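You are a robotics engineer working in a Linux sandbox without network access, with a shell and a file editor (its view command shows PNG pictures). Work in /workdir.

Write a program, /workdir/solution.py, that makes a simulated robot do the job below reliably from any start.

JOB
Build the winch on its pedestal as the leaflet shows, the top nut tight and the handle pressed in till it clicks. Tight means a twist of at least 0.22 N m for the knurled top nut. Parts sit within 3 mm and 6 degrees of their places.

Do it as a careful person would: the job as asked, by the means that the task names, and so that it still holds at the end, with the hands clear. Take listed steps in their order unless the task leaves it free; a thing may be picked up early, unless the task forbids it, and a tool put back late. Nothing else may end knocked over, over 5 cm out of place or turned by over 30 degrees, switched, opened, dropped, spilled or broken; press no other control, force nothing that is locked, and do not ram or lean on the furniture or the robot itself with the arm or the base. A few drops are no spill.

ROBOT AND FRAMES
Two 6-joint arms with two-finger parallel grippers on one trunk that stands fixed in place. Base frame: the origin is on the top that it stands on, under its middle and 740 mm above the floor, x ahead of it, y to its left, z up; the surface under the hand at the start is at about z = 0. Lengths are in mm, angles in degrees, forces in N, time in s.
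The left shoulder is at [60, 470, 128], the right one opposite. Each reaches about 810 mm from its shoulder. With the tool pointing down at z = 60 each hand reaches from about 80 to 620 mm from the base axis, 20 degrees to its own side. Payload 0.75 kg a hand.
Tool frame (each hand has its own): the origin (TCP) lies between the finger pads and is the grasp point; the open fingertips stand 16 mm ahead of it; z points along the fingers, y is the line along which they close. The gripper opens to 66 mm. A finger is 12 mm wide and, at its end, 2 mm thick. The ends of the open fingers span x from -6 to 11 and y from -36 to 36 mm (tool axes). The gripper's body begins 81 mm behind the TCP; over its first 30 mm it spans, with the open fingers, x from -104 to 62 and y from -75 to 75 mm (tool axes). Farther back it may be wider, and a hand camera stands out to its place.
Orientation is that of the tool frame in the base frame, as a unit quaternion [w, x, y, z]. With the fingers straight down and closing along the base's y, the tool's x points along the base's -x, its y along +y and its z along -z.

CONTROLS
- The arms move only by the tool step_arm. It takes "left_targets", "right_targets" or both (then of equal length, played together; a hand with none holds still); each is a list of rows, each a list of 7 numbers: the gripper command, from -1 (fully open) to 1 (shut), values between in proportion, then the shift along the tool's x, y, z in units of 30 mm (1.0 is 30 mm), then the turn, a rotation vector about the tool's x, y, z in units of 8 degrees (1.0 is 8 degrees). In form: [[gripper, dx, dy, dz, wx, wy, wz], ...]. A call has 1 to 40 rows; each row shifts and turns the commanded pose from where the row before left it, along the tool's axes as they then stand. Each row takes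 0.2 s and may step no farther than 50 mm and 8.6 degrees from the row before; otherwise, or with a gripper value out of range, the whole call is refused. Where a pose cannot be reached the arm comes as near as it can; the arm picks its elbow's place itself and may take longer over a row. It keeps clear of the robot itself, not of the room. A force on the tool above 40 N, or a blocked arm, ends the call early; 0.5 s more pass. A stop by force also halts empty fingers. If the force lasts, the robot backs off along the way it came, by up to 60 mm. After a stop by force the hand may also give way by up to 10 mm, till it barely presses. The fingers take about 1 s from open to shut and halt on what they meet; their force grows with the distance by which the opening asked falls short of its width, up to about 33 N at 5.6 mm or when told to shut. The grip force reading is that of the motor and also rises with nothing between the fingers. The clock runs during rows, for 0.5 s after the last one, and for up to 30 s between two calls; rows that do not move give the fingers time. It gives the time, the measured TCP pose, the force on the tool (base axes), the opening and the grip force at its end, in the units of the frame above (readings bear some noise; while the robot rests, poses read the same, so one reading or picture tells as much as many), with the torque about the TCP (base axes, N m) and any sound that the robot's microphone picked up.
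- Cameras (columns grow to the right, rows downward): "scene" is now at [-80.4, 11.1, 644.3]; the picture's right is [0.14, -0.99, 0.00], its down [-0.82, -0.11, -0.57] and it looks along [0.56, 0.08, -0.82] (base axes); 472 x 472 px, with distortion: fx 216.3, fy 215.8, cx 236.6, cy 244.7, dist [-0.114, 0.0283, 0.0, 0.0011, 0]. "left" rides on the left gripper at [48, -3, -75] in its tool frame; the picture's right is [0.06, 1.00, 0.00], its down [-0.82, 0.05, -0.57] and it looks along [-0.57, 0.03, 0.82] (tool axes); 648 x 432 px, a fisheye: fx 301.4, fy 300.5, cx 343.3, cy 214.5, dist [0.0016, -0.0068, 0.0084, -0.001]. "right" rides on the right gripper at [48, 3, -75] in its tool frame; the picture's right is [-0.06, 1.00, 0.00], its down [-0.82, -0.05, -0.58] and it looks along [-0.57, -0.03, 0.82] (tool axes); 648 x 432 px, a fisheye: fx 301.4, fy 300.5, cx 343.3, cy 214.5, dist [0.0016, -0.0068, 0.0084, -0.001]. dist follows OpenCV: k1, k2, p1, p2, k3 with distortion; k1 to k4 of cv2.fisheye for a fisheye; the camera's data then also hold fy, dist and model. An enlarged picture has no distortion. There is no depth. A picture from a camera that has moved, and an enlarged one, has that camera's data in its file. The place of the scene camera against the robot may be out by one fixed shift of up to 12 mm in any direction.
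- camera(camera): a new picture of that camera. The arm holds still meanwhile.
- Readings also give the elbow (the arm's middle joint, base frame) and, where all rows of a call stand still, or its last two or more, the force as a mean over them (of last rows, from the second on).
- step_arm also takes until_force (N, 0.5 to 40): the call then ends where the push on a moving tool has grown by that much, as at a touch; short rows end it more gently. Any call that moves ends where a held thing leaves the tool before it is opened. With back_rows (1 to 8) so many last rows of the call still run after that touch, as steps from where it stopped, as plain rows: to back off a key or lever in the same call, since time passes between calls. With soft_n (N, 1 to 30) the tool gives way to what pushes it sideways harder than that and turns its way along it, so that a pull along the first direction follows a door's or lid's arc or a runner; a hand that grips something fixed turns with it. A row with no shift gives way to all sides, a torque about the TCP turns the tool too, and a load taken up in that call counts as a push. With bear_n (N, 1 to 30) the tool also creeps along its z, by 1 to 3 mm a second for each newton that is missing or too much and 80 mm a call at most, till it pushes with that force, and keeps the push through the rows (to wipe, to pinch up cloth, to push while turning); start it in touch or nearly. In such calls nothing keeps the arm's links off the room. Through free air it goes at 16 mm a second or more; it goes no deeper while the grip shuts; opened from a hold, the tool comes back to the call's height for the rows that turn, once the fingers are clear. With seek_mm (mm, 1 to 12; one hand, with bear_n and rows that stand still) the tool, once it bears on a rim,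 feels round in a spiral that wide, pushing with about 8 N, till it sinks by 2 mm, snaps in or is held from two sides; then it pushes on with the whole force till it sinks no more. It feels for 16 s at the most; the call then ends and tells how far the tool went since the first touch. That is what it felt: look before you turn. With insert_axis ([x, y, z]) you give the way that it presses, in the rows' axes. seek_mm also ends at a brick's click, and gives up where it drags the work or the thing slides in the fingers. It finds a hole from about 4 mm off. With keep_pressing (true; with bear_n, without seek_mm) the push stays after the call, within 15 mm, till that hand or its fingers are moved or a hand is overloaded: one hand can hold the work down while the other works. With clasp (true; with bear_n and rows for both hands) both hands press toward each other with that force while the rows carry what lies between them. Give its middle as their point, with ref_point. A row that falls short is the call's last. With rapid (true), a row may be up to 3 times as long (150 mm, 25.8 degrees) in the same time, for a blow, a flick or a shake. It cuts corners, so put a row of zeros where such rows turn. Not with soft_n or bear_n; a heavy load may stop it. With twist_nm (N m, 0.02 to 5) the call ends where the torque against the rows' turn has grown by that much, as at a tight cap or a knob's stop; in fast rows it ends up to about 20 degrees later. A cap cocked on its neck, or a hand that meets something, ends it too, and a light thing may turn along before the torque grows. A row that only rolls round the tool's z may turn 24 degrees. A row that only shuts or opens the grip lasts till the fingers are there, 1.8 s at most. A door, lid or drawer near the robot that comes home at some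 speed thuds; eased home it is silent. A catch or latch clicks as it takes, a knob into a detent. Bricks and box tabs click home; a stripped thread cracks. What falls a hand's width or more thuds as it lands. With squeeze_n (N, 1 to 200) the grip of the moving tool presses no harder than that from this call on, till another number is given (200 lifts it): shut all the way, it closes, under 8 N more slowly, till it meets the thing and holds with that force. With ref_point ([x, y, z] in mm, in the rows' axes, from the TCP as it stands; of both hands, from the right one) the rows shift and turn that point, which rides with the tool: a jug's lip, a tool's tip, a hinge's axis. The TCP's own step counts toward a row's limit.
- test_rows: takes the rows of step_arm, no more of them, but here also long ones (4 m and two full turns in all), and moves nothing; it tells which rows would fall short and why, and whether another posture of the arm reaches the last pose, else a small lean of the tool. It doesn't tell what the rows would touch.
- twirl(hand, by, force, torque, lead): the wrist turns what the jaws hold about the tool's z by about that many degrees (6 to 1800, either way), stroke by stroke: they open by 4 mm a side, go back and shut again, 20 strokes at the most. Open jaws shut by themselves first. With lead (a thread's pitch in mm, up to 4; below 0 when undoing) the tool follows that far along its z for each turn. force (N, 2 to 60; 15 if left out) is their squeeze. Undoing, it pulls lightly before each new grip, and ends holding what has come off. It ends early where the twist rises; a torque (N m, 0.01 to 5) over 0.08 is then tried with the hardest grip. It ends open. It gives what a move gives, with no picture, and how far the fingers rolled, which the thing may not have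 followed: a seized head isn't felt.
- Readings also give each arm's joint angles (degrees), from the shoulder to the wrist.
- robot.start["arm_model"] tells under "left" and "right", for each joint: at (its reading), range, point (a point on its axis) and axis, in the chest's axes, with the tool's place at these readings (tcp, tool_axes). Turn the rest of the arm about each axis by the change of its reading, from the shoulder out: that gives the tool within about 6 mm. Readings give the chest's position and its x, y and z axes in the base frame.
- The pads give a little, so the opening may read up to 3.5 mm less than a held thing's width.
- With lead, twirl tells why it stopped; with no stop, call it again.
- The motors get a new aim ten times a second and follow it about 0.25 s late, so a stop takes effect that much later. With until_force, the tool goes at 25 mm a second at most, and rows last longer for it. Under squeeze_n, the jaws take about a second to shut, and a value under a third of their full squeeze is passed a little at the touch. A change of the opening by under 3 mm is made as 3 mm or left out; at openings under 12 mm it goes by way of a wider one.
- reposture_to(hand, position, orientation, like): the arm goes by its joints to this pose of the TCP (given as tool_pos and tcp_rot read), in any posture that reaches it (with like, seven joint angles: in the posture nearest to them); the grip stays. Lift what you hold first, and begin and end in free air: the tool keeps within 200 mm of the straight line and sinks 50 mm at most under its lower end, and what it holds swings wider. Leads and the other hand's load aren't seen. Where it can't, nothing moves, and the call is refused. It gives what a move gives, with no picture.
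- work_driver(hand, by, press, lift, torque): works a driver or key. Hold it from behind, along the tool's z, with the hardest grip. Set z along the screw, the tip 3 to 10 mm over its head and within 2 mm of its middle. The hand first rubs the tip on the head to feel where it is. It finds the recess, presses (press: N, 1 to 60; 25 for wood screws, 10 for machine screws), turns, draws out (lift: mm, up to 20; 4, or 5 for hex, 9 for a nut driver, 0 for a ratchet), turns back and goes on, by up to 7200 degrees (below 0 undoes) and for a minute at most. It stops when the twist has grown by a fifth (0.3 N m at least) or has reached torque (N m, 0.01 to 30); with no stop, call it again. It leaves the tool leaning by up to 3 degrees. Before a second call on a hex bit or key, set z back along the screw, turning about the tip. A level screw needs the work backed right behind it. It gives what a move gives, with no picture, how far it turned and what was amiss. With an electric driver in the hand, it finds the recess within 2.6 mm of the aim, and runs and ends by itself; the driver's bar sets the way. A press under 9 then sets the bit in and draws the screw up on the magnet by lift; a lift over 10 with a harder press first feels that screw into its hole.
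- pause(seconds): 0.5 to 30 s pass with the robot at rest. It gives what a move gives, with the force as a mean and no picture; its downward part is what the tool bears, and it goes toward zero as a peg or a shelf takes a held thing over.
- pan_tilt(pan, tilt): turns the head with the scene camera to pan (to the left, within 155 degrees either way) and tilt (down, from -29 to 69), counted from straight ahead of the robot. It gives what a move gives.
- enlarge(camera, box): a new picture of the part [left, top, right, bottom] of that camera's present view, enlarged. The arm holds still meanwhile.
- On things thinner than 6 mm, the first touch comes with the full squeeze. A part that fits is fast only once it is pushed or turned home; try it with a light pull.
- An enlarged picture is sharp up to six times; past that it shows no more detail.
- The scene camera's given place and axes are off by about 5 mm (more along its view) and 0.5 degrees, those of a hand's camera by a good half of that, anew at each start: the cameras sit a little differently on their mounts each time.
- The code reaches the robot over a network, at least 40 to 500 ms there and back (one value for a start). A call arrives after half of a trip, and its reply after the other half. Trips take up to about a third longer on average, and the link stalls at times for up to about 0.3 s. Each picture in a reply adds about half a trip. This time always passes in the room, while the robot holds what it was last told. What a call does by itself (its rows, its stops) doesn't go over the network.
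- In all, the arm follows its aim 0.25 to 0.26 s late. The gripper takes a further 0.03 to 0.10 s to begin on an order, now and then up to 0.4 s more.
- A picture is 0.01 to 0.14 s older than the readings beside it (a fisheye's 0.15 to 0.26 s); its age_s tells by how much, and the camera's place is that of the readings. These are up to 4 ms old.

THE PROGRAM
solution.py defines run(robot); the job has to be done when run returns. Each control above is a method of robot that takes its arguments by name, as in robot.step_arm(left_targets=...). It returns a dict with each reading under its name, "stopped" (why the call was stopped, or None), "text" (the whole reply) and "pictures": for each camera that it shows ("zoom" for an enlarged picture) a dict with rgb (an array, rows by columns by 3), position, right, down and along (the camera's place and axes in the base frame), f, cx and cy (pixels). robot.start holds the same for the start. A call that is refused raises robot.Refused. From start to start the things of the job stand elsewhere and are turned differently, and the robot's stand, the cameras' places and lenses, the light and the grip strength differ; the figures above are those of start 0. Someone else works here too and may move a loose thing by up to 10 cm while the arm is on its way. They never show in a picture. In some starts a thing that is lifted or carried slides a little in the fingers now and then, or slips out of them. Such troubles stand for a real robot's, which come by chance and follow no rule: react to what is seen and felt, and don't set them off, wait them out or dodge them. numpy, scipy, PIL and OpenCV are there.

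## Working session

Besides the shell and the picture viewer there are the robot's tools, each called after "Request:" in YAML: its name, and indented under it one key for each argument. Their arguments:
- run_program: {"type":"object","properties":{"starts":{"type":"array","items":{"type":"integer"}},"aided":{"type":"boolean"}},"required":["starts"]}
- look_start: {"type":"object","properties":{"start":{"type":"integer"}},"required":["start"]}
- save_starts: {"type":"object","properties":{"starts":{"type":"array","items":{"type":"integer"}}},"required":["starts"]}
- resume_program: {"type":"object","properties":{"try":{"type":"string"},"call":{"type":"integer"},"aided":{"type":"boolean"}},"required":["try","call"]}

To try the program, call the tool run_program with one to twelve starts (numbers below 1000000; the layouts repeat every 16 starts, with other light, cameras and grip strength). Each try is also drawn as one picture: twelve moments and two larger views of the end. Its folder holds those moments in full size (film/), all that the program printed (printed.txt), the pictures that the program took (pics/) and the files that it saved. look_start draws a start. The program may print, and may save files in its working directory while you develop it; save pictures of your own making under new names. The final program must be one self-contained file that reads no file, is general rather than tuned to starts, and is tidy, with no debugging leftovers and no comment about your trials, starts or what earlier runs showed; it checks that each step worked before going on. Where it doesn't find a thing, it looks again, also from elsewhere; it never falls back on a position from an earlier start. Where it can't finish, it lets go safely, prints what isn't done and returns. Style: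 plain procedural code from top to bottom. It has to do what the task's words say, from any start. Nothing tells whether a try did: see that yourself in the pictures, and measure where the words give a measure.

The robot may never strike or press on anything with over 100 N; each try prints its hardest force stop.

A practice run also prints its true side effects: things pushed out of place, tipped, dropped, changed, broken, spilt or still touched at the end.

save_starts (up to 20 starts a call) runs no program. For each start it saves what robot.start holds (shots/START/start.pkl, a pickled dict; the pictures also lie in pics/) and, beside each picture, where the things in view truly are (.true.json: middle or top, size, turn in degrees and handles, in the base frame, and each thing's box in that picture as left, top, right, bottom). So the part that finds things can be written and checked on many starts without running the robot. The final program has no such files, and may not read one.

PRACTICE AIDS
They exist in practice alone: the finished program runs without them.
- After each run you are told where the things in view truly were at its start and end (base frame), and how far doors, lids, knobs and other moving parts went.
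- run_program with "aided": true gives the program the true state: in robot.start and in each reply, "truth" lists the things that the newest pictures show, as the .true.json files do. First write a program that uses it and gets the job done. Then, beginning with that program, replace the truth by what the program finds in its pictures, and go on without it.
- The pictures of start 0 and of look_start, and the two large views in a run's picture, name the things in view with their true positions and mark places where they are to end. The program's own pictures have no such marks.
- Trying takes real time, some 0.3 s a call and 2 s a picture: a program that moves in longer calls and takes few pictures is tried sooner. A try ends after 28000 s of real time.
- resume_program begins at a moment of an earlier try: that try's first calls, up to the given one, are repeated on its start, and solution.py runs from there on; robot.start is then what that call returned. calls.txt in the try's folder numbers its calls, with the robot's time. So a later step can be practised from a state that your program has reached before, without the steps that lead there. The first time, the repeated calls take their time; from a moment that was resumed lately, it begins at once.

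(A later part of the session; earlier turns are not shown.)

```bash
cd /workdir && cat src/50_calibrate.py src/55_pedestal.py src/60_parts.py
```

```text
# ---------------------------------------------------------------- learning where the hands truly are

def finger_mask(picture):
    """The pixels that the camera's own fingers may cover."""
    mask = np.zeros(picture['rgb'].shape[:2], np.uint8)
    if picture['camera'] in ARM:
        arm = ARM[picture['camera']]
        for side in (-1, 1):
            corners = [(x, side * (picture['width'] / 2 + y), z) for x, y, z in
                       ((-1.9, 0, 16), (8.1, 0, 16), (8.1, 1.5, 16), (-24, 6, -45), (22, 6, -45), (22, 26, -45), (-24, 26, -45))]
            points = np.array([np.linspace(a, b, 8) for a, b in itertools.combinations(corners, 2)]).reshape(-1, 3)
            spots = np.clip(project(picture, carry(inv(arm['eye']), points)), -5000, 5000)
            cv2.fillConvexPoly(mask, cv2.convexHull(spots.astype(np.int32)), 1)
        size = 3 + 2 * int(picture['f'] * arm['eye_doubt'] / 100)
        mask = cv2.dilate(mask, np.ones((size, size), np.uint8))
    return mask


def pedestal_edges(eye, picture=None):
    plate = np.array([(79.6, 84.6, 19.2), (-79.6, 84.6, 19.2), (-79.6, -84.6, 19.2), (79.6, -84.6, 19.2)])
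    edges = [segment(a, b, 20) for a, b in zip(plate, np.roll(plate, -1, 0)) if (eye - (a + b) / 2)[:2] @ (a + b)[:2] < 0]
    edges += [circle(3.45, 20.5, (x, y), 14) for x in (-67, 67) for y in (-72, 72)]
    edges += [circle(3.45, 25, 52 * about(2, a)[:2, 0], 14) for a in (0, -40, 140, 180)]
    edges += [circle(61.9, 24.4, count=50), flanks((15, 85), (15, 165), eye, 14), flanks((18, 28), (18, 47), eye, 3)]
    edges += [circle(radius, 37.6, boss, 13) for boss in BOSSES for radius in (9, 5.14)]
    if eye[2] > POST_TOP + 30:
        edges += [circle(13.73, POST_TOP, count=20), circle(9.65, POST_TOP, count=20), circle(8.39, 181.5, count=20)]
    edges = np.vstack(edges)
    return edges[~behind(edges, eye, 14.4, 20, 175) & ~behind(edges, eye, 17.5, 20, 49)]


def viewing_poses(h, target, width, distances, elevations, rolls=24, azimuths=18):
    """Reachable and clear joint readings from which a hand's camera looks at a point."""
    d, e, a, r = (v.ravel() for v in np.meshgrid(distances, elevations, np.arange(azimuths) * 360 / azimuths,
                                                 np.arange(rolls) * 360 / rolls))
    cameras = shift(*target) @ about(2, a) @ about(1, -90 - e) @ about(2, r) @ shift(0, 0, -d) @ about(0, -8)
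    q = joints_for(h, cameras @ inv(ARM[h]['eye']))
    q = q[joint_room(q) > 6]
    q = q[np.linspace(0, len(q) - 1, min(len(q), 400)).astype(int)]
    return q[clearance(h, q, width, all_obstacles(), ARM[h]['load']) > 30]


def sight_pedestal(h):
    """Finds the pedestal in a new picture and improves the arm's model by it."""
    arm = ARM[h]
    seen = inv(camera_pose(h, arm['q'])) @ JOB['pedestal']
    edges = pedestal_edges(inv(seen)[:3, 3])
    effect = slopes(lambda e: gap(seen, inv(camera_pose(h, arm['q'], e)) @ JOB['pedestal'], (0, 0, 50)), arm['errors'])[1]
    doubt = np.sqrt(np.diag(effect @ inv(arm['knowledge']) @ effect.T))
    angle = (2.2 * norm(doubt[:2]) + 3) / norm(seen[:3, 3])
    picture = snap(h, carry(seen, edges[:, :3]), 8 + 300 * angle)
    seen = inv(picture['pose']) @ JOB['pedestal']
    middle = carry(seen, edges[:, :3].mean(0))
    rolls = np.linspace(-1, 1, 1 + 2 * int(doubt[5] + 0.5)) * 2 * doubt[5] * (doubt[5] >= 0.5)
    guesses = [pose(np.r_[0, 0, 0, middle / norm(middle) * roll]) @ seen for roll in rolls]
    index, slide, _ = slide_to_match(picture, guesses, edges, min(angle * picture['f'], 150))
    axis = np.cross(middle, middle + np.r_[slide * middle[2] / picture['f'], 0]) / (middle @ middle)
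    seen = pose(np.r_[0, 0, 0, np.degrees(axis)]) @ guesses[index]
    x, share, count, told = fit_edges([picture], pedestal_edges, lambda x, _: nudged(seen, x, (0, 0, 50)), np.zeros(6),
                                      [15] * 3 + [3] * 3, (12, 8, 5, 4, 3))
    note('sight', h, doubt, slide, x, share, count)  #D
    note_fit(picture, nudged(seen, x, (0, 0, 50)), pedestal_edges)  #D
    if share < 0.5 or count < 150:
        return False
    spread = 9 * inv(told + 1e-3 * np.eye(6)) + np.diag([0.15, 0.15, 0.3, 0.1, 0.1, 0.1]) ** 2
    arm['sightings'].append((picture['q'], nudged(seen, x, (0, 0, 50)), np.linalg.cholesky(inv(spread)).T))
    fit_arm(h)
    return True


def fit_arm(h):
    """The errors of an arm's readings that best explain all its sightings of the pedestal."""
    arm = ARM[h]
    q, seen, weight = (np.array(v) for v in zip(*arm['sightings']))

    def misses(errors):
        expected = inv(camera_pose(h, q, errors)) @ JOB['pedestal']
        turned = Rotation.from_matrix((expected @ inv(seen))[:, :3, :3]).as_rotvec(degrees=True)
        off = np.c_[carry(expected, (0, 0, 50)) - carry(seen, (0, 0, 50)), turned]
        return np.r_[np.einsum('nij,nj->ni', weight, off).ravel(), errors / ERROR_SPREAD]
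    result = least_squares(misses, arm['errors'], loss='soft_l1', f_scale=2.0)
    arm['errors'], arm['knowledge'] = result.x, result.jac.T @ result.jac + 0.2 * np.diag(ERROR_SPREAD ** -2.0)
    note('arm', h, result.x, np.sqrt(np.mean(result.fun ** 2)))  #D


def calibrate(h):
    """The joint readings are degrees off. Pictures of the pedestal from the most telling postures show by how much."""
    arm = ARM[h]
    centre = carry(JOB['pedestal'], (0, 0, 60))
    options = viewing_poses(h, centre, 66, (240, 310, 400), (35, 50, 65, 80), 12, 12)
    effects = []
    for q in options:
        seen = inv(camera_pose(h, q)) @ JOB['pedestal']
        effect = slopes(lambda e: gap(seen, inv(camera_pose(h, q, e)) @ JOB['pedestal'], (0, 0, 50)), arm['errors'])[1]
        effects.append(effect / np.array([0.3, 0.3, 0.7, 0.25, 0.25, 0.15])[:, None])
    effects = np.array(effects)
    worth = np.zeros(len(options))
    for attempt in range(20):
        if len(arm['sightings']) >= 11:
            return
        gain = np.linalg.slogdet(np.eye(6) + effects @ inv(arm['knowledge']) @ effects.transpose(0, 2, 1))[1]
        best = (gain * (1 - abs(options - arm['q']).max(1) / 700) + worth).argmax()
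        worth[best] = -1e3
        travel(h, options[best])
        sight_pedestal(h)
    if len(arm['sightings']) < 7:
        raise Trouble('the %s camera does not see the pedestal well' % h)


def finger_edges(eye, picture):
    half = picture['width'] / 2
    return np.vstack([segment((a[0], s * (half + a[1]), a[2]), (b[0], s * (half + b[1]), b[2]), count)[1:last]
                      for s in (-1, 1) for a, b, count, last in (((8.1, -0.1, 16), (-1.9, -0.1, 15.9), 14, 13),
                                                                 ((-1.9, -0.1, 15.9), (-18.35, 4.5, -30), 30, 20),
                                                                 ((8.1, 1.5, 16), (15.75, 16, -20), 24, 14))])


def find_fingers(h):
    """Finds the camera's seat on the hand from pictures of the fingers at three openings."""
    arm = ARM[h]
    seen = inv(arm['mount'])
    pictures = []
    for width in (14, 40, 66):
        set_fingers(h, width)
        picture = snap(h, carry(seen, [(0, width / 2 + 10, 20), (0, -width / 2 - 10, 20), (10, 0, -10)]), 15)
        picture['fingers'] = np.zeros(picture['rgb'].shape[:2], np.uint8)
        pictures.append(picture)
    slide = slide_to_match(picture, [seen], finger_edges(None, picture), 45)[1]
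    seen = shift(*slide * seen[2, 3] / picture['f'], 0) @ seen
    x, share, _, _ = fit_edges(pictures, finger_edges, lambda x, _: nudged(seen, x), np.zeros(6), [4] * 3 + [0.15] * 3,
                               (20, 14, 9, 6, 4, 3))
    note('fingers', h, six_of(arm['mount'] @ nudged(seen, x)), share)  #D
    for picture in pictures: note_fit(picture, nudged(seen, x), finger_edges)  #D
    if share > 0.7:
        arm['eye'], arm['eye_doubt'] = inv(nudged(seen, x)), 0.8
    return share > 0.7


def wake_up(robot):
    JOB.clear()
    JOB.update(robot=robot, lens=robot.start['pictures'], head_error=np.eye(4), fixtures=[], furniture={}, things=[], tried=[],
               clicked=False)
    for h in HANDS:
        ARM[h] = dict(errors=np.zeros(15), knowledge=np.diag(ERROR_SPREAD ** -2.0), sightings=[], grip=-1.0,
                      thing=None, load=None, weight=0, bias=np.zeros(6), adrift=True, eye_doubt=7)
    take_readings(robot.start)
    for h, arm in ARM.items():
        arm['mount'] = arm['eye'] = inv(arm['tool']) @ given_pose(JOB['lens'][h])
        arm['aim'] = arm['q'] + droop(h, arm['q'])[0]


# ---------------------------------------------------------------- finding the pedestal

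def top_view(picture, image, xs, ys, z):
    """An image of a picture as seen straight from above on the level z, with rows along x and columns along y."""
    points = np.dstack(np.broadcast_arrays(xs[:, None], ys[None], z))
    return sample(image, pixels(picture, points.reshape(-1, 3)).reshape(len(xs), len(ys), 2))


def find_pedestal():
    """Looks for an orange patch on the mat that has the pedestal's edges. The pedestal stands upright on the top,
    which also shows how far the head's camera is out."""
    xs, ys = np.arange(0, 800, 5.0), np.arange(-600, 600, 5.0)
    for pan, tilt in HEAD_POSES:
        JOB['robot'].pan_tilt(pan=pan, tilt=tilt)
        whole = JOB['lens']['scene'] = snap('scene')
        orange = np.float32(top_view(whole, tones(whole), xs, ys, 20)[..., 1] > 0.15)
        patch = 2 * cv2.blur(orange, (29, 29)) - 3 * cv2.blur(orange, (57, 57))
        for attempt in range(3):
            i, j = np.unravel_index(patch.argmax(), patch.shape)
            patch[max(i - 20, 0):i + 20, max(j - 20, 0):j + 20] = -9
            guess = inv(whole['pose']) @ shift(xs[i], ys[j], 0)
            picture = snap('scene', carry(guess, np.vstack([circle(135, 20), circle(40, POST_TOP)])[:, :3]), 0)
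            guess = inv(picture['pose']) @ shift(xs[i], ys[j], 0)
            guesses = guess @ about(2, np.arange(-90, 90, 2.5))
            edges = pedestal_edges(inv(guess)[:3, 3])
            index, slide, _ = slide_to_match(picture, guesses, edges, 35 * picture['f'] / guess[2, 3])
            seen = shift(*slide * guess[2, 3] / picture['f'], 0) @ guesses[index]
            x, share, count, _ = fit_edges([picture], pedestal_edges, lambda x, _: nudged(seen, x), np.zeros(6),
                                           [10] * 3 + [1] * 3, (10, 7, 5, 4, 3))
            note_fit(picture, nudged(seen, x), pedestal_edges, '%.2f' % share)  #D
            found = picture['pose'] @ nudged(seen, x)
            note('pedestal', xs[i], ys[j], slide, six_of(found), share, count)  #D
            if share > 0.5 and lean_of(found) < 4 and abs(found[2, 3]) < 35:
                JOB['pedestal'] = shift(*found[:2, 3], 0) @ about(2, wrap(2 * heading(found[:, 0])) / 2)
                JOB['head_error'] = shift(*found[:2, 3], 0) @ about(2, heading(found[:, 0])) @ inv(found)
                JOB['head_pose'] = JOB['head_error'] @ whole['pose']
                JOB['base'] = dict(kind='pedestal', pose=JOB['pedestal'], state='built')
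                return
    raise Trouble('the pedestal is not to be seen')


# ---------------------------------------------------------------- the parts' shapes

def height_of(kind):
    return max(z for _, z in KINDS[kind]['section'])


def radius_of(kind):
    return max(r for r, _ in KINDS[kind]['section'])


def grip_point(kind):
    return np.array((BALANCE, 0, 21 + 0.08 * BALANCE) if kind == 'handle' else (0, 0, height_of(kind)), float)


def like_turns(kind, step=15):
    """The turns after which a part looks the same."""
    return np.arange(0, 360, KINDS[kind].get('alike') or step)


def toppled(kind, at):
    return kind != 'handle' and lean_of(at) > 45


def both_sides(half):
    return np.array(half + [(x, -y) for x, y in half[::-1]], float)


def carry_edges(m, edges):
    return np.c_[carry(m, edges[:, :3]), edges[:, 3:6] @ m[:3, :3].T]


def hidden_by(kind, points, eye):
    """Which points the body of a part hides from the eye, all in the part's frame."""
    shape = KINDS[kind]
    if 'body' not in shape:
        body = np.zeros((2000, 700), np.uint8)
        cut = shape['section'] + [(0, 0)] * (shape['section'][0][0] == 0)
        cut += [(cut[-1][0] - 3, 0), (cut[-1][0] - 8, cut[0][1] - 4)] * (kind in ('drum', 'deep jaw'))
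        cv2.fillPoly(body, [np.round(np.array(cut) * 10 + (0, 10)).astype(np.int32)], 1)
        shape['body'] = cv2.erode(body, np.ones((3, 3), np.uint8))
    ray = eye - points[:, :3]
    nearby = np.geomspace(0.4, 130, 30) / norm(ray, axis=1, keepdims=True)
    crossing = (np.linspace(0.5, height_of(kind) - 0.5, 12) - points[:, 2:3]) / (ray[:, 2:] + 1e-9)
    steps = points[:, None, :3] + np.clip(np.hstack([nearby, crossing]), nearby[:, :1], 1)[..., None] * ray[:, None]
    return shape['body'][np.clip(steps[..., 2] * 10 + 10.5, 0, 1999).astype(int),
                         np.clip(norm(steps[..., :2], axis=2) * 10 + 0.5, 0, 699).astype(int)].any(1)


def pocket_edges(pockets, z):
    return [carry_edges(shift(x, y, z) @ about(2, turn), polygon(both_sides(rim), 0))
            for x, y, turn in pockets for rim in POCKET_RIMS]


def part_edges(kind, eye):
    """The edges of a part that can be seen from the eye, in the part's frame."""
    section = KINDS[kind]['section']
    if kind == 'pawl':
        return np.vstack([polygon(both_sides(PAWL_TOP), 14, 0.7), polygon(both_sides(PAWL_SIDE), 13.3, 2.5)])
    if kind == 'gear':
        tooth = np.array([(12.7, -1.8, 0), (16, -0.72, 0), (16, 0.72, 0), (12.7, 1.8, 0)])
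        outline = carry(about(2, np.arange(16) * 22.5), tooth).reshape(-1, 3)[:, :2]
        return np.vstack([polygon(outline, 12, 2), circle(4.25, 12)])
    edges = [circle(r, z, count=int(max(40, 1.5 * r)) if z > 1 else 20) for r, z in section if r > 0]
    edges += [flanks(low, high, eye, int(2 + (high[1] - low[1]) / 3)) for high, low in zip(section, section[1:])
              if high[1] - low[1] > 8 + 0.5 * abs(high[0] - low[0])]
    if kind == 'knob':
        edges = edges[:2] + edges[4:]
    if kind == 'pedestal':
        edges += pocket_edges(BASE_POCKETS, POCKET_TOP) + [circle(r, BOSS_TOP, boss, 30) for boss in BOSSES for r in (9, 5.14)]
        edges += [circle(3.45, 25, 52 * about(2, a)[:2, 0], 20) for a in (0, -40, 140, 180)]
    if kind == 'drum':
        edges += pocket_edges(DRUM_POCKETS, 99)
    if kind == 'feeder':
        edges += [segment((24, s * 8, 4), (49, s * 5.3, 4), 14) for s in (-1, 1)] + [segment((56.5, -5, 8), (56.5, 5, 8), 6)]
    if kind == 'handle':
        edges.append(carry_edges(shift(KNOB, 0, 0), part_edges('knob', eye - (KNOB, 0, 0))))
        bar = np.vstack([segment(*[(x, side * half, levels[k]) for x, half, *levels in BAR], 40)
                         for side in (-1, 1) for k in (0, 1)])
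        facing = (eye - bar[:, :3] - np.outer(eye[0] - bar[:, 0], (0, 0, 0.08)))[:, 1:] * np.repeat(
            [(-1, -1), (-1, 1), (1, -1), (1, 1)], 40, axis=0)
        edges.append(bar[(facing > 0).any(1) & ~hidden_by('knob', bar[:, :3] - (KNOB, 0, 0), eye - (KNOB, 0, 0))])
    edges = np.vstack(edges)
    return edges[~hidden_by(kind, edges, eye)]


def visible_edges(thing, at, eye):
    """Those edges of a thing at this pose that no other part hides; the eye is in the thing's frame."""
    edges = part_edges(thing['kind'], eye)
    for other in [JOB['base']] + JOB['things']:
        if other is not thing and other['state'] != 'lost':
            place = inv(pose_of(other)) @ at
            if len(edges) and norm(place[:2, 3]) < 200:
                edges = edges[~hidden_by(other['kind'], carry(place, edges[:, :3]), carry(place, eye))]
    return edges


def pose_of(thing):
    return hand_pose(thing['hand']) @ ARM[thing['hand']]['holds'] if thing['state'] == 'held' else thing['pose']


def part_blocks(kind, at):
    """A part as obstacles."""
    x, y, z = at[:3, 3]
    turn = heading(at[:, 0])
    if kind == 'handle':
        balls = part_balls(kind)
        return [block(x, y, r, z + r) for (x, y, z), r in zip(carry(at, balls[:, :3]), balls[:, 3])]
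    if toppled(kind, at):
        middle = carry(at, (0, 0, height_of(kind) / 2))
        return [block(*middle[:2], radius_of(kind), middle[2] + radius_of(kind), heading(at[:, 2]), height_of(kind) / 2)]
    if kind == 'pawl':
        return [block(x, y, 4, z + 14, turn, 4.5)]
    section = KINDS[kind]['section']
    blocks = [block(x, y, r, z + top) for r, top in section
              if not any(r1 >= r and top1 >= top and (r1, top1) != (r, top) for r1, top1 in section)]
    if kind == 'drum':
        blocks += [block(*carry(at, (px, py, 0))[:2], 6.7, z + 99, turn, 4.5) for px, py, _ in DRUM_POCKETS]
    if kind == 'feeder':
        blocks.append(block(*carry(at, (38, 0, 0))[:2], 7, z + 9, turn, 13))
    return blocks


def part_balls(kind):
    """Balls that stand for a part in the hand."""
    if kind == 'handle':
        bar = [(x, 0, 21 + 0.08 * x, 10) for x in range(20, KNOB, 12)]
        return np.array([(0, 0, 8, 8), (0, 0, 17, 15)] + bar + [(KNOB, 0, z, 15) for z in range(47, 110, 12)], float)
    balls = [(*point[:3], 0) for r, z in KINDS[kind]['section'] for point in circle(r, z, count=4 + int(r / 2))]
    balls += [(0, 0, z, 8) for z in range(8, height_of(kind) - 20, 12)]
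    return np.array(balls + [(x, 0, 4, 5) for x in (30, 42, 53)] * (kind == 'feeder'), float)


def known_blocks(without=None):
    furniture = [[*carry(at, (*b[:2], 0))[:2], heading(at[:, 0]), *b[3:]] for kind, at in JOB['furniture'].items()
                 for b in FURNITURE[kind]]
    return JOB['fixtures'] + furniture + [b for thing in JOB['things'] if thing is not without
                                          and thing['state'] in ('loose', 'built') for b in part_blocks(thing['kind'], thing['pose'])]


def all_obstacles(without=None):
    return known_blocks(without) + JOB['keep out']


def pedestal_blocks():
    at = JOB['pedestal']
    x, y, turn = *at[:2, 3], heading(at[:, 0])
    return ([block(x, y, 3, 20, turn, 77, 82), block(x, y, 62, 25), block(x, y, 18, 50), block(x, y, 15, POST_TOP)]
            + [block(*carry(at, (*boss, 0))[:2], 9, 37.6) for boss in BOSSES]
            + [block(*carry(at, (px, py, 0))[:2], 6.7, 37.5, turn + pt, 4.5) for px, py, pt in BASE_POCKETS])


# ---------------------------------------------------------------- measuring a part

def picture_of(h, thing, margin=12):
    """An enlarged picture of a thing where it is thought to be."""
    r, top = radius_of(thing['kind']) + margin, height_of(thing['kind'])
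    outline = np.vstack([circle(r, z, count=12) for z in (top + margin / 2, -margin / 2)])
    if thing['kind'] == 'handle':
        outline = np.vstack([outline] + [circle(r, z, (KNOB, 0), 6) for z in (30, 125)])
    if thing['kind'] == 'feeder':
        outline = np.vstack([outline, circle(margin, 5, (55, 0), 6)])
    return snap(h, carry(inv(camera_pose(h, ARM[h]['q'])) @ pose_of(thing), outline[:, :3]), 0)


def measure(pictures, thing, spread, search=0, variants=np.eye(4)[None], pivot=None, within=999):
    """A thing's pose from pictures, and the share of its edges that were met. spread is how far it may be from where
    it is thought to be, along and about its own axes; search (mm) and variants of its pose widen the first look.
    Only edges within so far of its axis count."""
    pivot = grip_point(thing['kind']) if pivot is None else pivot
    spread = np.array(spread, float)
    start = guess = pose_of(thing)

    def changed(x):
        return start @ shift(*pivot) @ pose(x) @ shift(*-np.array(pivot))

    def edges_from(eye, picture=None):
        edges = visible_edges(thing, start, eye)
        return edges[norm(edges[:, :2], axis=1) < within]
    guesses, slides, effects = guess @ variants, [], []
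    for picture in pictures if search else ():
        view = inv(picture['pose'])
        edges = edges_from(carry(inv(guess), picture['pose'][:3, 3]))
        shown = edges[uncovered(picture, pixels(picture, carry(guess, edges[:, :3])))]
        if len(shown) < 20:
            return guess, 0
        middle = shown[:, :3].mean(0)
        index, slide, _ = slide_to_match(picture, view @ guesses, shown if len(variants) == 1 else edges,
                                         search * picture['f'] / carry(view @ guess, middle)[2])
        start, guesses = guesses[index], guesses[index:index + 1]
        slides.append(slide)
        effects.append(slopes(lambda x: pixels(picture, carry(changed(x * spread), middle)), np.zeros(6))[1])
    if search:
        effect = np.vstack(effects)
        start = changed(spread * np.linalg.solve(effect.T @ effect + np.eye(6), effect.T @ np.concatenate(slides)))
    x, share, count, told = fit_edges(pictures, edges_from, lambda x, p: inv(p['pose']) @ changed(x), np.zeros(6),
                                      spread / 4, (9, 6, 4, 3, 3))
    for p in pictures: note_fit(p, inv(p['pose']) @ changed(x), edges_from, '%s %.2f' % (thing['kind'], share))  #D
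    note('measure', thing['kind'], gap(guess, changed(x), pivot), share, count)  #D
    return changed(x), share * (count >= 20)


def refined(pictures, thing, search):
    """The pose of a resting part that may be so far from where it is thought to be, and the share of its edges met."""
    alike = KINDS[thing['kind']].get('alike', 0)
    swing = min(alike / 2, 180 if search > 5 else 12)
    spread = [search, search, 3, 0.01, 0.01, 8 if alike else 0.01]
    if thing['kind'] == 'handle' or lean_of(thing['pose']) > 3:
        swing, spread = 0, [search, search, search, 4, 4, 4]
    return measure(pictures, thing, spread, search, about(2, np.linspace(-swing, swing, 1 + 2 * int(swing / 3))))
```

```bash
cd /workdir && cat src/65_survey.py src/70_plan.py
```

```text
# ---------------------------------------------------------------- surveying the top

def overview(camera, x_range, y_range, tile):
    """A picture of a stretch of the top as if the camera looked straight down, put together from enlarged ones."""
    at = camera_pose(camera, ARM[camera]['q']) if camera in ARM else JOB['head_pose']
    xs, ys = (np.arange(high, low, -1 / MAP_SCALE) for low, high in (x_range, y_range))
    total, weights = np.zeros((len(xs), len(ys), 3), np.float32), np.zeros((len(xs), len(ys)), np.float32)
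    cuts = [np.linspace(0, len(v) - 1, 2 + int(np.ptp(v) / tile)).astype(int) for v in (xs, ys)]
    for (top, bottom), (left, right) in itertools.product(*[zip(cut, cut[1:]) for cut in cuts]):
        corners = [(xs[i], ys[j], 0) for i in (top, bottom) for j in (left, right)]
        picture = snap(camera, carry(inv(at), corners), 3)
        rows, columns = slice(max(top - 30, 0), bottom + 30), slice(max(left - 30, 0), right + 30)
        free = np.uint8(uncovered(picture, np.dstack(np.meshgrid(*map(np.arange, picture['rgb'].shape[1::-1]))), 1))
        layers = np.dstack([picture['rgb'], np.minimum(cv2.distanceTransform(free, cv2.DIST_L1, 3), 30)]).astype(np.float32)
        layers = top_view(picture, layers, xs[rows], ys[columns], 0)
        fade = [np.minimum(np.minimum(np.arange(n), np.arange(n)[::-1]) + 1, 40) for n in layers.shape[:2]]
        weight = layers[..., 3] * np.outer(*fade)
        total[rows, columns] += layers[..., :3] * weight[..., None]
        weights[rows, columns] += weight
    x, y, z = at[:3, 3]
    return dict(rgb=total / np.maximum(weights, 1e-6)[..., None], fingers=np.uint8(weights < 1e-3), camera=camera,
                pose=shift(x, y, z) @ about(2, -90) @ about(0, 180), f=z * MAP_SCALE,
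                cx=(ys[0] - y) * MAP_SCALE, cy=(xs[0] - x) * MAP_SCALE)




def stripe_map(view, colour, half_width):
    """How well each pixel of an overview lies in the midst of a stripe of a colour, or with no width, has the colour."""
    if 'against mat' not in view:
        mat = (view['fingers'] == 0) & (tones(view)[..., 1] < -0.08)
        usual = np.median(tones(view)[mat], 0) if mat.any() else np.zeros(3, np.float32)
        mat = np.float32(mat & (norm((tones(view) - usual)[..., 1:], axis=2) < 0.1))[..., None]
        local = (cv2.blur(tones(view) * mat, (91, 91)) + 1e-3 * usual) / (cv2.blur(mat, (91, 91))[..., None] + 1e-3)
        view['against mat'] = tones(view) - local
    if (colour, 0) not in view:
        mean, spread = np.float32(COLOURS[colour])
        view[colour, 0] = np.exp(-0.5 * (((view['against mat'] - mean) / spread) ** 2).sum(2)) * (view['fingers'] == 0)
    if (colour, half_width) not in view:
        sizes = [(2 * int(k * half_width * MAP_SCALE) + 1,) * 2 for k in (0.6, 2.4)]
        inner, outer = (cv2.blur(cv2.blur(view[colour, 0], size), size) for size in sizes)
        view[colour, half_width] = 2 * (inner - outer)
    return view[colour, half_width]


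def outline_of(kind, grow):
    """The outline of a piece of furniture, grown by so much, as pairs of points at its foot and top."""
    if kind == 'leaflet':
        points = carry(about(1, -63), polygon(both_sides([(-grow, 210 + grow), (99, 210 + grow)]), 0, 8)[:, :3])
        return np.stack([points[points[:, 2] < 80]] * 2, 1)
    blocks = np.array(FURNITURE[kind], float)
    halves = blocks[:, 3:5] + 0.85 * blocks[:, 5:6]
    pairs = np.vstack([np.stack([polygon(b[:2] + (half + grow) * both_sides([(1, 1), (-1, 1)]), z, 10)[:, :3]
                                 for z in (0, b[6])], 1) for b, half in zip(blocks, halves) if half[1] > 5])
    return pairs[((abs(pairs[:, :1, :2] - blocks[:, :2]) - halves).max(2).min(1) > 3) | (grow < 0)]


def stripes_of(kind, lying):
    """A thing's stripes as colour, half width, weight and points. Of several points in a row the least coloured counts."""
    if kind in FURNITURE:
        colour = 'white' if kind == 'leaflet' else 'wood'
        return [(colour, 0, 1, outline_of(kind, -3).reshape(-1, 1, 3)), (colour, 0, -1, outline_of(kind, 4))]
    stripes = STRIPES[kind]
    if lying and kind in ('pin', 'pawl', 'cage'):
        stripes = [(stripes[0][0], 12 if kind == 'cage' else 3, (0, 0, 2), (0, 0, height_of(kind) - 2))]
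    ends = [('red', 0, -0.2, [[(KNOB, 0, 128)], [(KNOB, 0, 33)]]), ('steel', 0, -0.1, [[(-22, 0, 24)]])] * (kind == 'handle')
    return [(colour, half, 1 / len(stripes), (segment(a, b, 10) if np.ndim(a) else circle(a, b, count=12))[:, None, :3])
            for colour, half, a, b in stripes] + [(*end[:3], np.array(end[3])) for end in ends]


def grounded(kind, poses):
    """Poses raised or lowered till the part just touches the top."""
    balls = part_balls(kind)
    return shift(0, 0, (balls[:, 3] - carry(poses, balls[:, :3])[..., 2]).max(-1)) @ poses


def ways_to_rest(kind, lying):
    turns = about(2, np.arange(0, 360, 6 if kind in FURNITURE else 15))
    if kind == 'handle':
        rolls, pitches = np.meshgrid(np.arange(-180, 180, 15), np.arange(-15, 16, 7.5))
        return grounded(kind, (turns[:, None, None] @ about(1, pitches) @ about(0, rolls)).reshape(-1, 4, 4))
    if lying:
        return grounded(kind, turns @ about(0 if kind == 'pawl' else 1, 90))
    return turns if kind in ('pawl', 'feeder', *FURNITURE) else turns[:1]


def likely_poses(view, kind, lying, free, count):
    """The poses in which a thing's stripes best match the free part of an overview, each with its match, best first."""
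    stripes, rests = stripes_of(kind, lying), ways_to_rest(kind, lying)
    maps = [np.where(free, stripe_map(view, colour, half), np.float32(0.2 * (weight > 0))) for colour, half, weight, _ in stripes]
    marks, random = np.vstack([points[::3, 0] for *_, points in stripes]), np.random.default_rng(0)

    def match(poses):
        return sum(weight * sample(image, pixels(view, carry(poses, points.reshape(-1, 3))))
                   .reshape(len(poses), len(points), -1).min(2).mean(1) for image, (*_, weight, points) in zip(maps, stripes))
    rows, columns = np.nonzero(maps[0][::3, ::3] > max(maps[0].max() / 3, 0.21))
    if not len(rows):
        return []
    spots = random.integers(len(rows), size=min(3 * len(rows) * len(rests), 100000))
    rests = random.choice(rests, len(spots))
    eye, anchors = view['pose'][:3, 3], carry(rests, random.choice(stripes[0][3], len(spots)))[:, 0]
    rays = np.c_[view['cy'] - 3 * rows[spots], view['cx'] - 3 * columns[spots]] / view['f']
    poses = shift(*(eye[:2] + rays * (eye[2] - anchors[:, 2:]) - anchors[:, :2]).T, 0) @ rests
    matches = np.concatenate([match(batch) for batch in np.array_split(poses, 1 + len(poses) // 10000)])
    poses, found = poses[np.argsort(-matches)[:5000]], []
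    while len(poses) and len(found) < count:
        best = poses[0]
        for size in (30, 15, 8, 4, 3, 2, 1.5, 1, 0.5)[3 * (np.ptp(marks) < 150):]:
            x, y, *angles = size * random.normal(size=(5, 200)) * (np.arange(200) > 0)
            middle = shift(*carry(best, marks.mean(0)))
            tilts = about(0, angles[0]) @ about(1, angles[1]) if kind == 'handle' else np.eye(4)
            tries = shift(x, y, 0) @ middle @ about(2, angles[2] * 30 / np.ptp(marks)) @ tilts @ inv(middle) @ best
            tries = grounded(kind, tries) if kind == 'handle' else tries
            best = tries[match(tries).argmax()]
        found.append((best, match(best[None])[0]))
        for done in (poses[0], best):
            poses = poses[norm(carry(poses, marks) - carry(done, marks), axis=2).max(1) > 12 + np.ptp(marks) / 10]
    return sorted(found, key=lambda pair: -pair[1])


def free_pixels(view, blocks):
    """The pixels of an overview that none of these obstacles covers."""
    free = np.pad(np.ones(np.array(view['rgb'].shape[:2]) - 2, np.uint8), 1)
    for x, y, turn, length, width, radius, top in blocks:
        rim = circle(radius + 1, 0, count=16)[:, :3]
        rim += np.sign(rim) * (length, width, 0)
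        outline = carry(shift(x, y, np.array([0, min(top, 0.8 * view['pose'][2, 3])])) @ about(2, turn), rim)
        cv2.fillConvexPoly(free, cv2.convexHull(pixels(view, outline.reshape(-1, 3)).astype(np.int32)), 0)
    return free


def missing(kind):
    if kind in FURNITURE:
        return kind not in JOB['furniture']
    return sum(thing['kind'] == kind and thing['state'] == 'lost' for thing in JOB['things'])


def sightings_of(view, kind, free):
    """Where an overview may show a thing of a kind, each with its merit: by the colours, and for a part by its edges too."""
    if kind in FURNITURE:
        return [(match + 0.3, kind, at) for at, match in likely_poses(view, kind, False, free, 8)]
    guesses = [guess for lying in (False, True)[kind == 'spindle':1 + (kind in ('pin', 'pawl', 'cage', 'spindle'))]
               for guess in likely_poses(view, kind, lying, free, 8 if kind == 'handle' else 2 + 2 * missing(kind))]
    if kind in IN_RACK and 'rack' in JOB['furniture']:
        guesses += [(JOB['furniture']['rack'] @ shift(0, y, z) @ about(0, roll), 0.6) for y, z, roll in IN_RACK[kind]]
    found = []
    for at, match in guesses:
        if match > 0.2:
            at, share = refined([view], dict(kind=kind, pose=at, state='loose'), 6)
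            note('guess', kind, at[:3, 3], lean_of(at), match, share)  #D
            found.append(((match + 2 * share) / 3, kind, at))
    return found


def strange_pixels(view):
    """The pixels of an overview that show something big and unknown."""
    other = np.uint8(stripe_map(view, 'mat', 0) < 0.3) & free_pixels(view, known_blocks()) & (view['fingers'] == 0)
    return cv2.morphologyEx(other, cv2.MORPH_OPEN, np.ones((int(28 * MAP_SCALE),) * 2, np.uint8))


def recognise(view):
    """Notes those of the missing things that an overview shows. What is seen best has the first claim to its pixels."""
    for group in BIGGEST_FIRST:
        free, claimed = free_pixels(view, known_blocks() * ('handle' not in group)), []
        if group in BIGGEST_FIRST[-2:]:
            free &= 1 - cv2.dilate(strange_pixels(view), np.ones((int(40 * MAP_SCALE),) * 2, np.uint8))
        finds = [find for kind in group if missing(kind) for find in sightings_of(view, kind, free)]
        for merit, kind, at in sorted(finds, key=lambda find: -find[0]):
            if merit > 0.55 and kind in FURNITURE:
                JOB['furniture'].setdefault(kind, at)
            elif merit > 0.55 and missing(kind):
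                spot = pixels(view, carry(at, grip_point(kind)))
                if all(norm(spot - other) > MAP_SCALE * (radius + 6) for other, radius in claimed):
                    claimed.append((spot, radius_of(kind)))
                    thing = next(thing for thing in JOB['things'] if thing['kind'] == kind and thing['state'] == 'lost')
                    thing.update(pose=at, state='loose')
                    thing['merit'] = merit  #D
# ---------------------------------------------------------------- choosing grips

def grip_pose(kind, lean, turn, side=0, beyond=99):
    """The hand's pose in a part's frame: the camera side toward the heading turn, the fingers leaning that way, and
    the middle of as much pad as reaches over the part on the part's axis, unless their ends may go only so far beyond
    that. The handle's bar may be taken from a side."""
    hand = about(1, -lean) @ about(0, 180)
    if kind == 'drum':
        return about(2, turn) @ shift(0, 0, 59) @ hand @ shift(-3, 0, -7)
    u, v = (w.ravel() for w in np.meshgrid(np.linspace(0, 1, 21), np.linspace(0, 1, 33)))
    pad = np.c_[(1 - u) * (1 - v), u * (1 - v), u * v, (1 - u) * v] @ PAD
    pad = carry(hand, np.insert(pad, 1, 0, axis=1))
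    lowest, bite = pad[:, 2].min(), KINDS[kind]['bite']
    middle = np.average(pad[:, 0], weights=(pad[:, 2] < lowest + bite) * (1 - v))
    excess = max((np.sign(lean) * (pad[:, 0] - middle)).max() - beyond, 0)
    top = shift(*grip_point(kind))
    if kind == 'handle':
        top = top @ about(1, -4.5) @ about(0, side) @ shift(0, 0, 6.5)
    return top @ about(2, turn) @ shift(-middle - np.sign(lean) * excess, 0, -bite - excess - lowest) @ hand


def grips_for(kind, leans=None, beyond=99):
    """The grips on a kind of part, each with how much less it is liked than the first."""
    leans = list(dict.fromkeys(leans or KINDS[kind]['leans']))
    grips = [(grip_pose(kind, lean, turn, side, beyond), 0.5 * leans.index(lean)) for lean in leans
             for turn in KINDS[kind].get('turns', (0,)) for side in ((0, 90, -90) if kind == 'handle' else (0,))]
    if kind == 'handle':
        hand, knob = hand_balls(opening_for(kind)), part_balls(kind)[-6:]
        grips = [(grip, dislike) for grip, dislike in grips
                 if (cdist(knob[:, :3], carry(grip, hand[:, :3])) - hand[:, 3]).min() > 25]
    return grips


def shunned(h, grip):
    """How much less a grip is liked for having failed at this step."""
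    return 6 * sum(h == plan['hand'] and np.allclose(grip, plan['grip']) for plan in JOB['tried'])


def opening_for(kind):
    return min(KINDS[kind]['width'] + 11, 66)


def backed_off(kind, hand, distance):
    """A gripping pose drawn back along the way by which the fingers come and go."""
    if kind in ('drum', 'handle'):
        return hand @ shift(0, 0, -distance * (1.5 if kind == 'drum' else 1))
    return shift(0, 0, distance) @ hand


def ease(h, hands, width, obstacles, theirs=()):
    """How well an arm does at each row of hand poses: the clearance and the joints' room, or far below zero."""
    q = joints_for(h, hands)
    room = np.minimum(joint_room(q), (q[..., 2] - 22) / 2).min(1)
    score = np.full(len(q), -99.0)
    ok = (np.nan_to_num(room, nan=-1) > 2) & (np.ptp(q, axis=1).max(1) < 90)
    if ok.any():
        clear = clearance(h, q[ok].reshape(-1, 6), width, obstacles, tips=4, theirs=theirs).reshape(ok.sum(), -1).min(1)
        score[ok] = np.where(clear > 4, np.minimum(clear, 12) + 0.25 * np.minimum(room[ok], 20), clear - 50)
    return score


def pick_option(h, thing, at, grip):
    """The best way to take a part that lies at this pose with a given grip: the score, and the turn into a like
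    pose that the part has to be given in thought."""
    kind = thing['kind']
    spins = about(2, like_turns(kind, 10))
    if toppled(kind, at):
        spins = about(2, [0] if kind == 'pawl' else [0, 180])
        spins = np.vstack([spins] + [shift(0, 0, height_of(kind)) @ about(0, 180) @ spins] * (kind != 'spindle'))
    hands = at @ spins @ grip
    way = [backed_off(kind, hands, d) for d in (0, 15, 35)] + [shift(0, 0, lift_for(kind)) @ hands]
    score = ease(h, np.stack(way, 1), opening_for(kind), all_obstacles(thing))
    return score.max(), spins[score.argmax()]


def lift_for(kind):
    return {'spindle': 55, 'handle': 35}.get(kind, 25)


def built(kind):
    """The topmost part of a kind on the pedestal."""
    return max((thing for thing in [JOB['base']] + JOB['things'] if thing['kind'] == kind and thing['state'] == 'built'),
               key=lambda thing: thing['pose'][2, 3])


def seat_of(step):
    x, y, z, turn = step['seat']
    return built(step['on'])['pose'] @ shift(x, y, z) @ about(2, turn)


def press_option(h, thing, at, holder_q):
    """The best pose, and its score, in which an arm's shut fingers stand on the head of the handle at this pose
    while the other arm holds its bar."""
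    leans, turns = (v.ravel() for v in np.meshgrid((0, 15, -15, 30, -30, 42), np.arange(0, 360, 20)))
    hands = at @ shift(0, 0, height_of('handle')) @ about(2, turns) @ about(1, -leans) @ about(0, 180) @ shift(-3, 0, -16)
    obstacles = all_obstacles(thing) + [b for b in part_blocks('handle', at) if norm(b[:2] - at[:2, 3]) > 40]
    score = ease(h, np.stack([shift(0, 0, z) @ hands for z in (0, 30)], 1), 0, obstacles,
                 arm_balls(OTHER[h], holder_q[None], 20)[0]) - abs(leans) / 8
    return score.max(), hands[score.argmax()]


def place_option(h, thing, step, grip):
    """The best way to put a part in with a given grip: the score, the turn on its seat, and how high to let go."""
    kind = thing['kind']
    obstacles = all_obstacles(thing)
    spins = np.arange(-180, 180, 15) if kind == 'handle' else like_turns(kind)
    seats = seat_of(step) @ about(2, spins)
    hands = seats @ grip
    score, release = np.full(len(hands), -99.0), np.zeros(len(hands))
    for height in step['release']:
        todo = np.flatnonzero(score < 0)
        if len(todo):
            way = [shift(0, 0, z) @ hands[todo] for z in np.linspace(height, step['clear'] + 14, 2 + int(step['clear'] / 30))]
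            way.append(backed_off(kind, way[0], 25))
            score[todo] = ease(h, np.stack(way, 1), KINDS[kind]['width'] + 6, obstacles)
            release[todo] = height
    for k in np.flatnonzero(score > 0) if kind == 'handle' else ():
        pressing = press_option(OTHER[h], thing, seats[k], joints_for(h, hands[k]))[0]
        score[k] = max(score[k] + pressing - abs(spins[k]) / 30, 1) if pressing > 0 else -1
    score = np.where(score > 0, np.maximum(score - 0.2 * release, 0.1), score)
    return score.max(), spins[score.argmax()], release[score.argmax()]


def place_options(thing, step):
    """All the ways in which a hand can put a part in."""
    options = []
    for h in HANDS:
        for grip, dislike in grips_for(thing['kind']):
            score, spin, release = place_option(h, thing, step, grip)
            if score > 0:
                options.append(dict(score=score - dislike - shunned(h, grip), hand=h, grip=grip, seat_spin=spin, release=release))
    return options


def direct_plan(thing, at, places):
    """The best way to take a part from this pose and put it in with one and the same grip."""
    plans = []
    for place in places:
        score, spin = pick_option(place['hand'], thing, at, place['grip'])
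        if score > 0:
            plans.append(dict(place, score=place['score'] + score, spin=spin))
    return max(plans, key=lambda plan: plan['score'], default=None)


def relay_plan(thing, places):
    """A way to set a part down where a hand can take it again and put it in."""
    kind = thing['kind']
    takings, grips = [], grips_for(kind, KINDS[kind]['leans'] + (0, -15, 15, -45) * (kind != 'drum'))
    if toppled(kind, thing['pose']):
        grips = grips_for(kind, TOPPLED_LEANS, carry(thing['pose'], grip_point(kind))[2] - 1.5)
    for h in HANDS:
        options = [(*pick_option(h, thing, thing['pose'], grip), grip) for grip, _ in grips]
        options = [dict(score=score - lean_of(-grip) / 20 - shunned(h, grip), hand=h, grip=grip, spin=spin)
                   for score, spin, grip in options if score > 0]
        takings += sorted(options, key=lambda option: -option['score'])[:4]
    spots = np.array([(x, y, 0, 0) for x in range(140, 520, 25) for y in range(-300, 480, 25)], float)
    free = distances(spots + (0, 0, 1e4, 0), [b[:6] + [2e4] for b in all_obstacles(thing)]) - radius_of(kind)
    free = np.where(free > 80, 80, free) - 35 * (kind == 'feeder')
    merit = free - 0.25 * np.max([norm(spots[:, :2] - SHOULDER[h][:2], axis=1) for h in HANDS], 0)
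    plans, tried = [], []
    for k in np.argsort(-merit):
        if free[k] < 12 or any(norm(spots[k] - other) < 45 for other in tried):
            continue
        tried.append(spots[k])
        for yaw in range(0, int(KINDS[kind].get('alike', 1)), 45):
            at = shift(*spots[k, :3]) @ about(2, yaw)
            onward = direct_plan(thing, at, places)
            for taking in takings if onward else ():
                score, spin = pick_option(taking['hand'], thing, at, taking['grip'])
                if score > 0:
                    plans.append(dict(taking, score=taking['score'] + score + onward['score'], relay=at @ spin))
        if len(tried) >= (4 if plans else 25):
            break
    return max(plans, key=lambda plan: plan['score'], default=None)


def stroke_plan(thing, angle):
    """The grip with which a built part can be turned farthest toward an angle in one stroke, and how far."""
    kind, plans = thing['kind'], []
    spins = np.sign(angle) * np.arange(0, 360, 10)
    wanted = int(np.ceil(min(abs(angle), 130) / 10))
    for h, (grip, dislike) in itertools.product(HANDS, grips_for(kind)[:1 if kind == 'drum' else None]):
        hands = thing['pose'] @ about(2, spins) @ grip
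        score = ease(h, np.stack([hands, backed_off(kind, hands, 25)], 1), opening_for(kind), all_obstacles(thing))
        q = joints_for(h, hands)
        score[(abs(q - np.roll(q, 1, 0)).max(1) > 28) | (abs(q[:, 5]) > 160)] = -1
        for start in range(36 if kind in ('drum', 'nut') else 1):
            ahead = np.minimum.accumulate(np.roll(score, -start)[:wanted + 1])
            count = (ahead > 0).sum() - 1
            if count > 0:
                plans.append(dict(score=3 * count + ahead[count] - dislike - shunned(h, grip), hand=h, grip=grip,
                                  spin=about(2, spins[start]), angle=np.sign(angle) * min(abs(angle), 10 * count)))
    if not plans:
        raise Trouble('no way to turn the %s' % kind)
    return max(plans, key=lambda plan: plan['score'])
```

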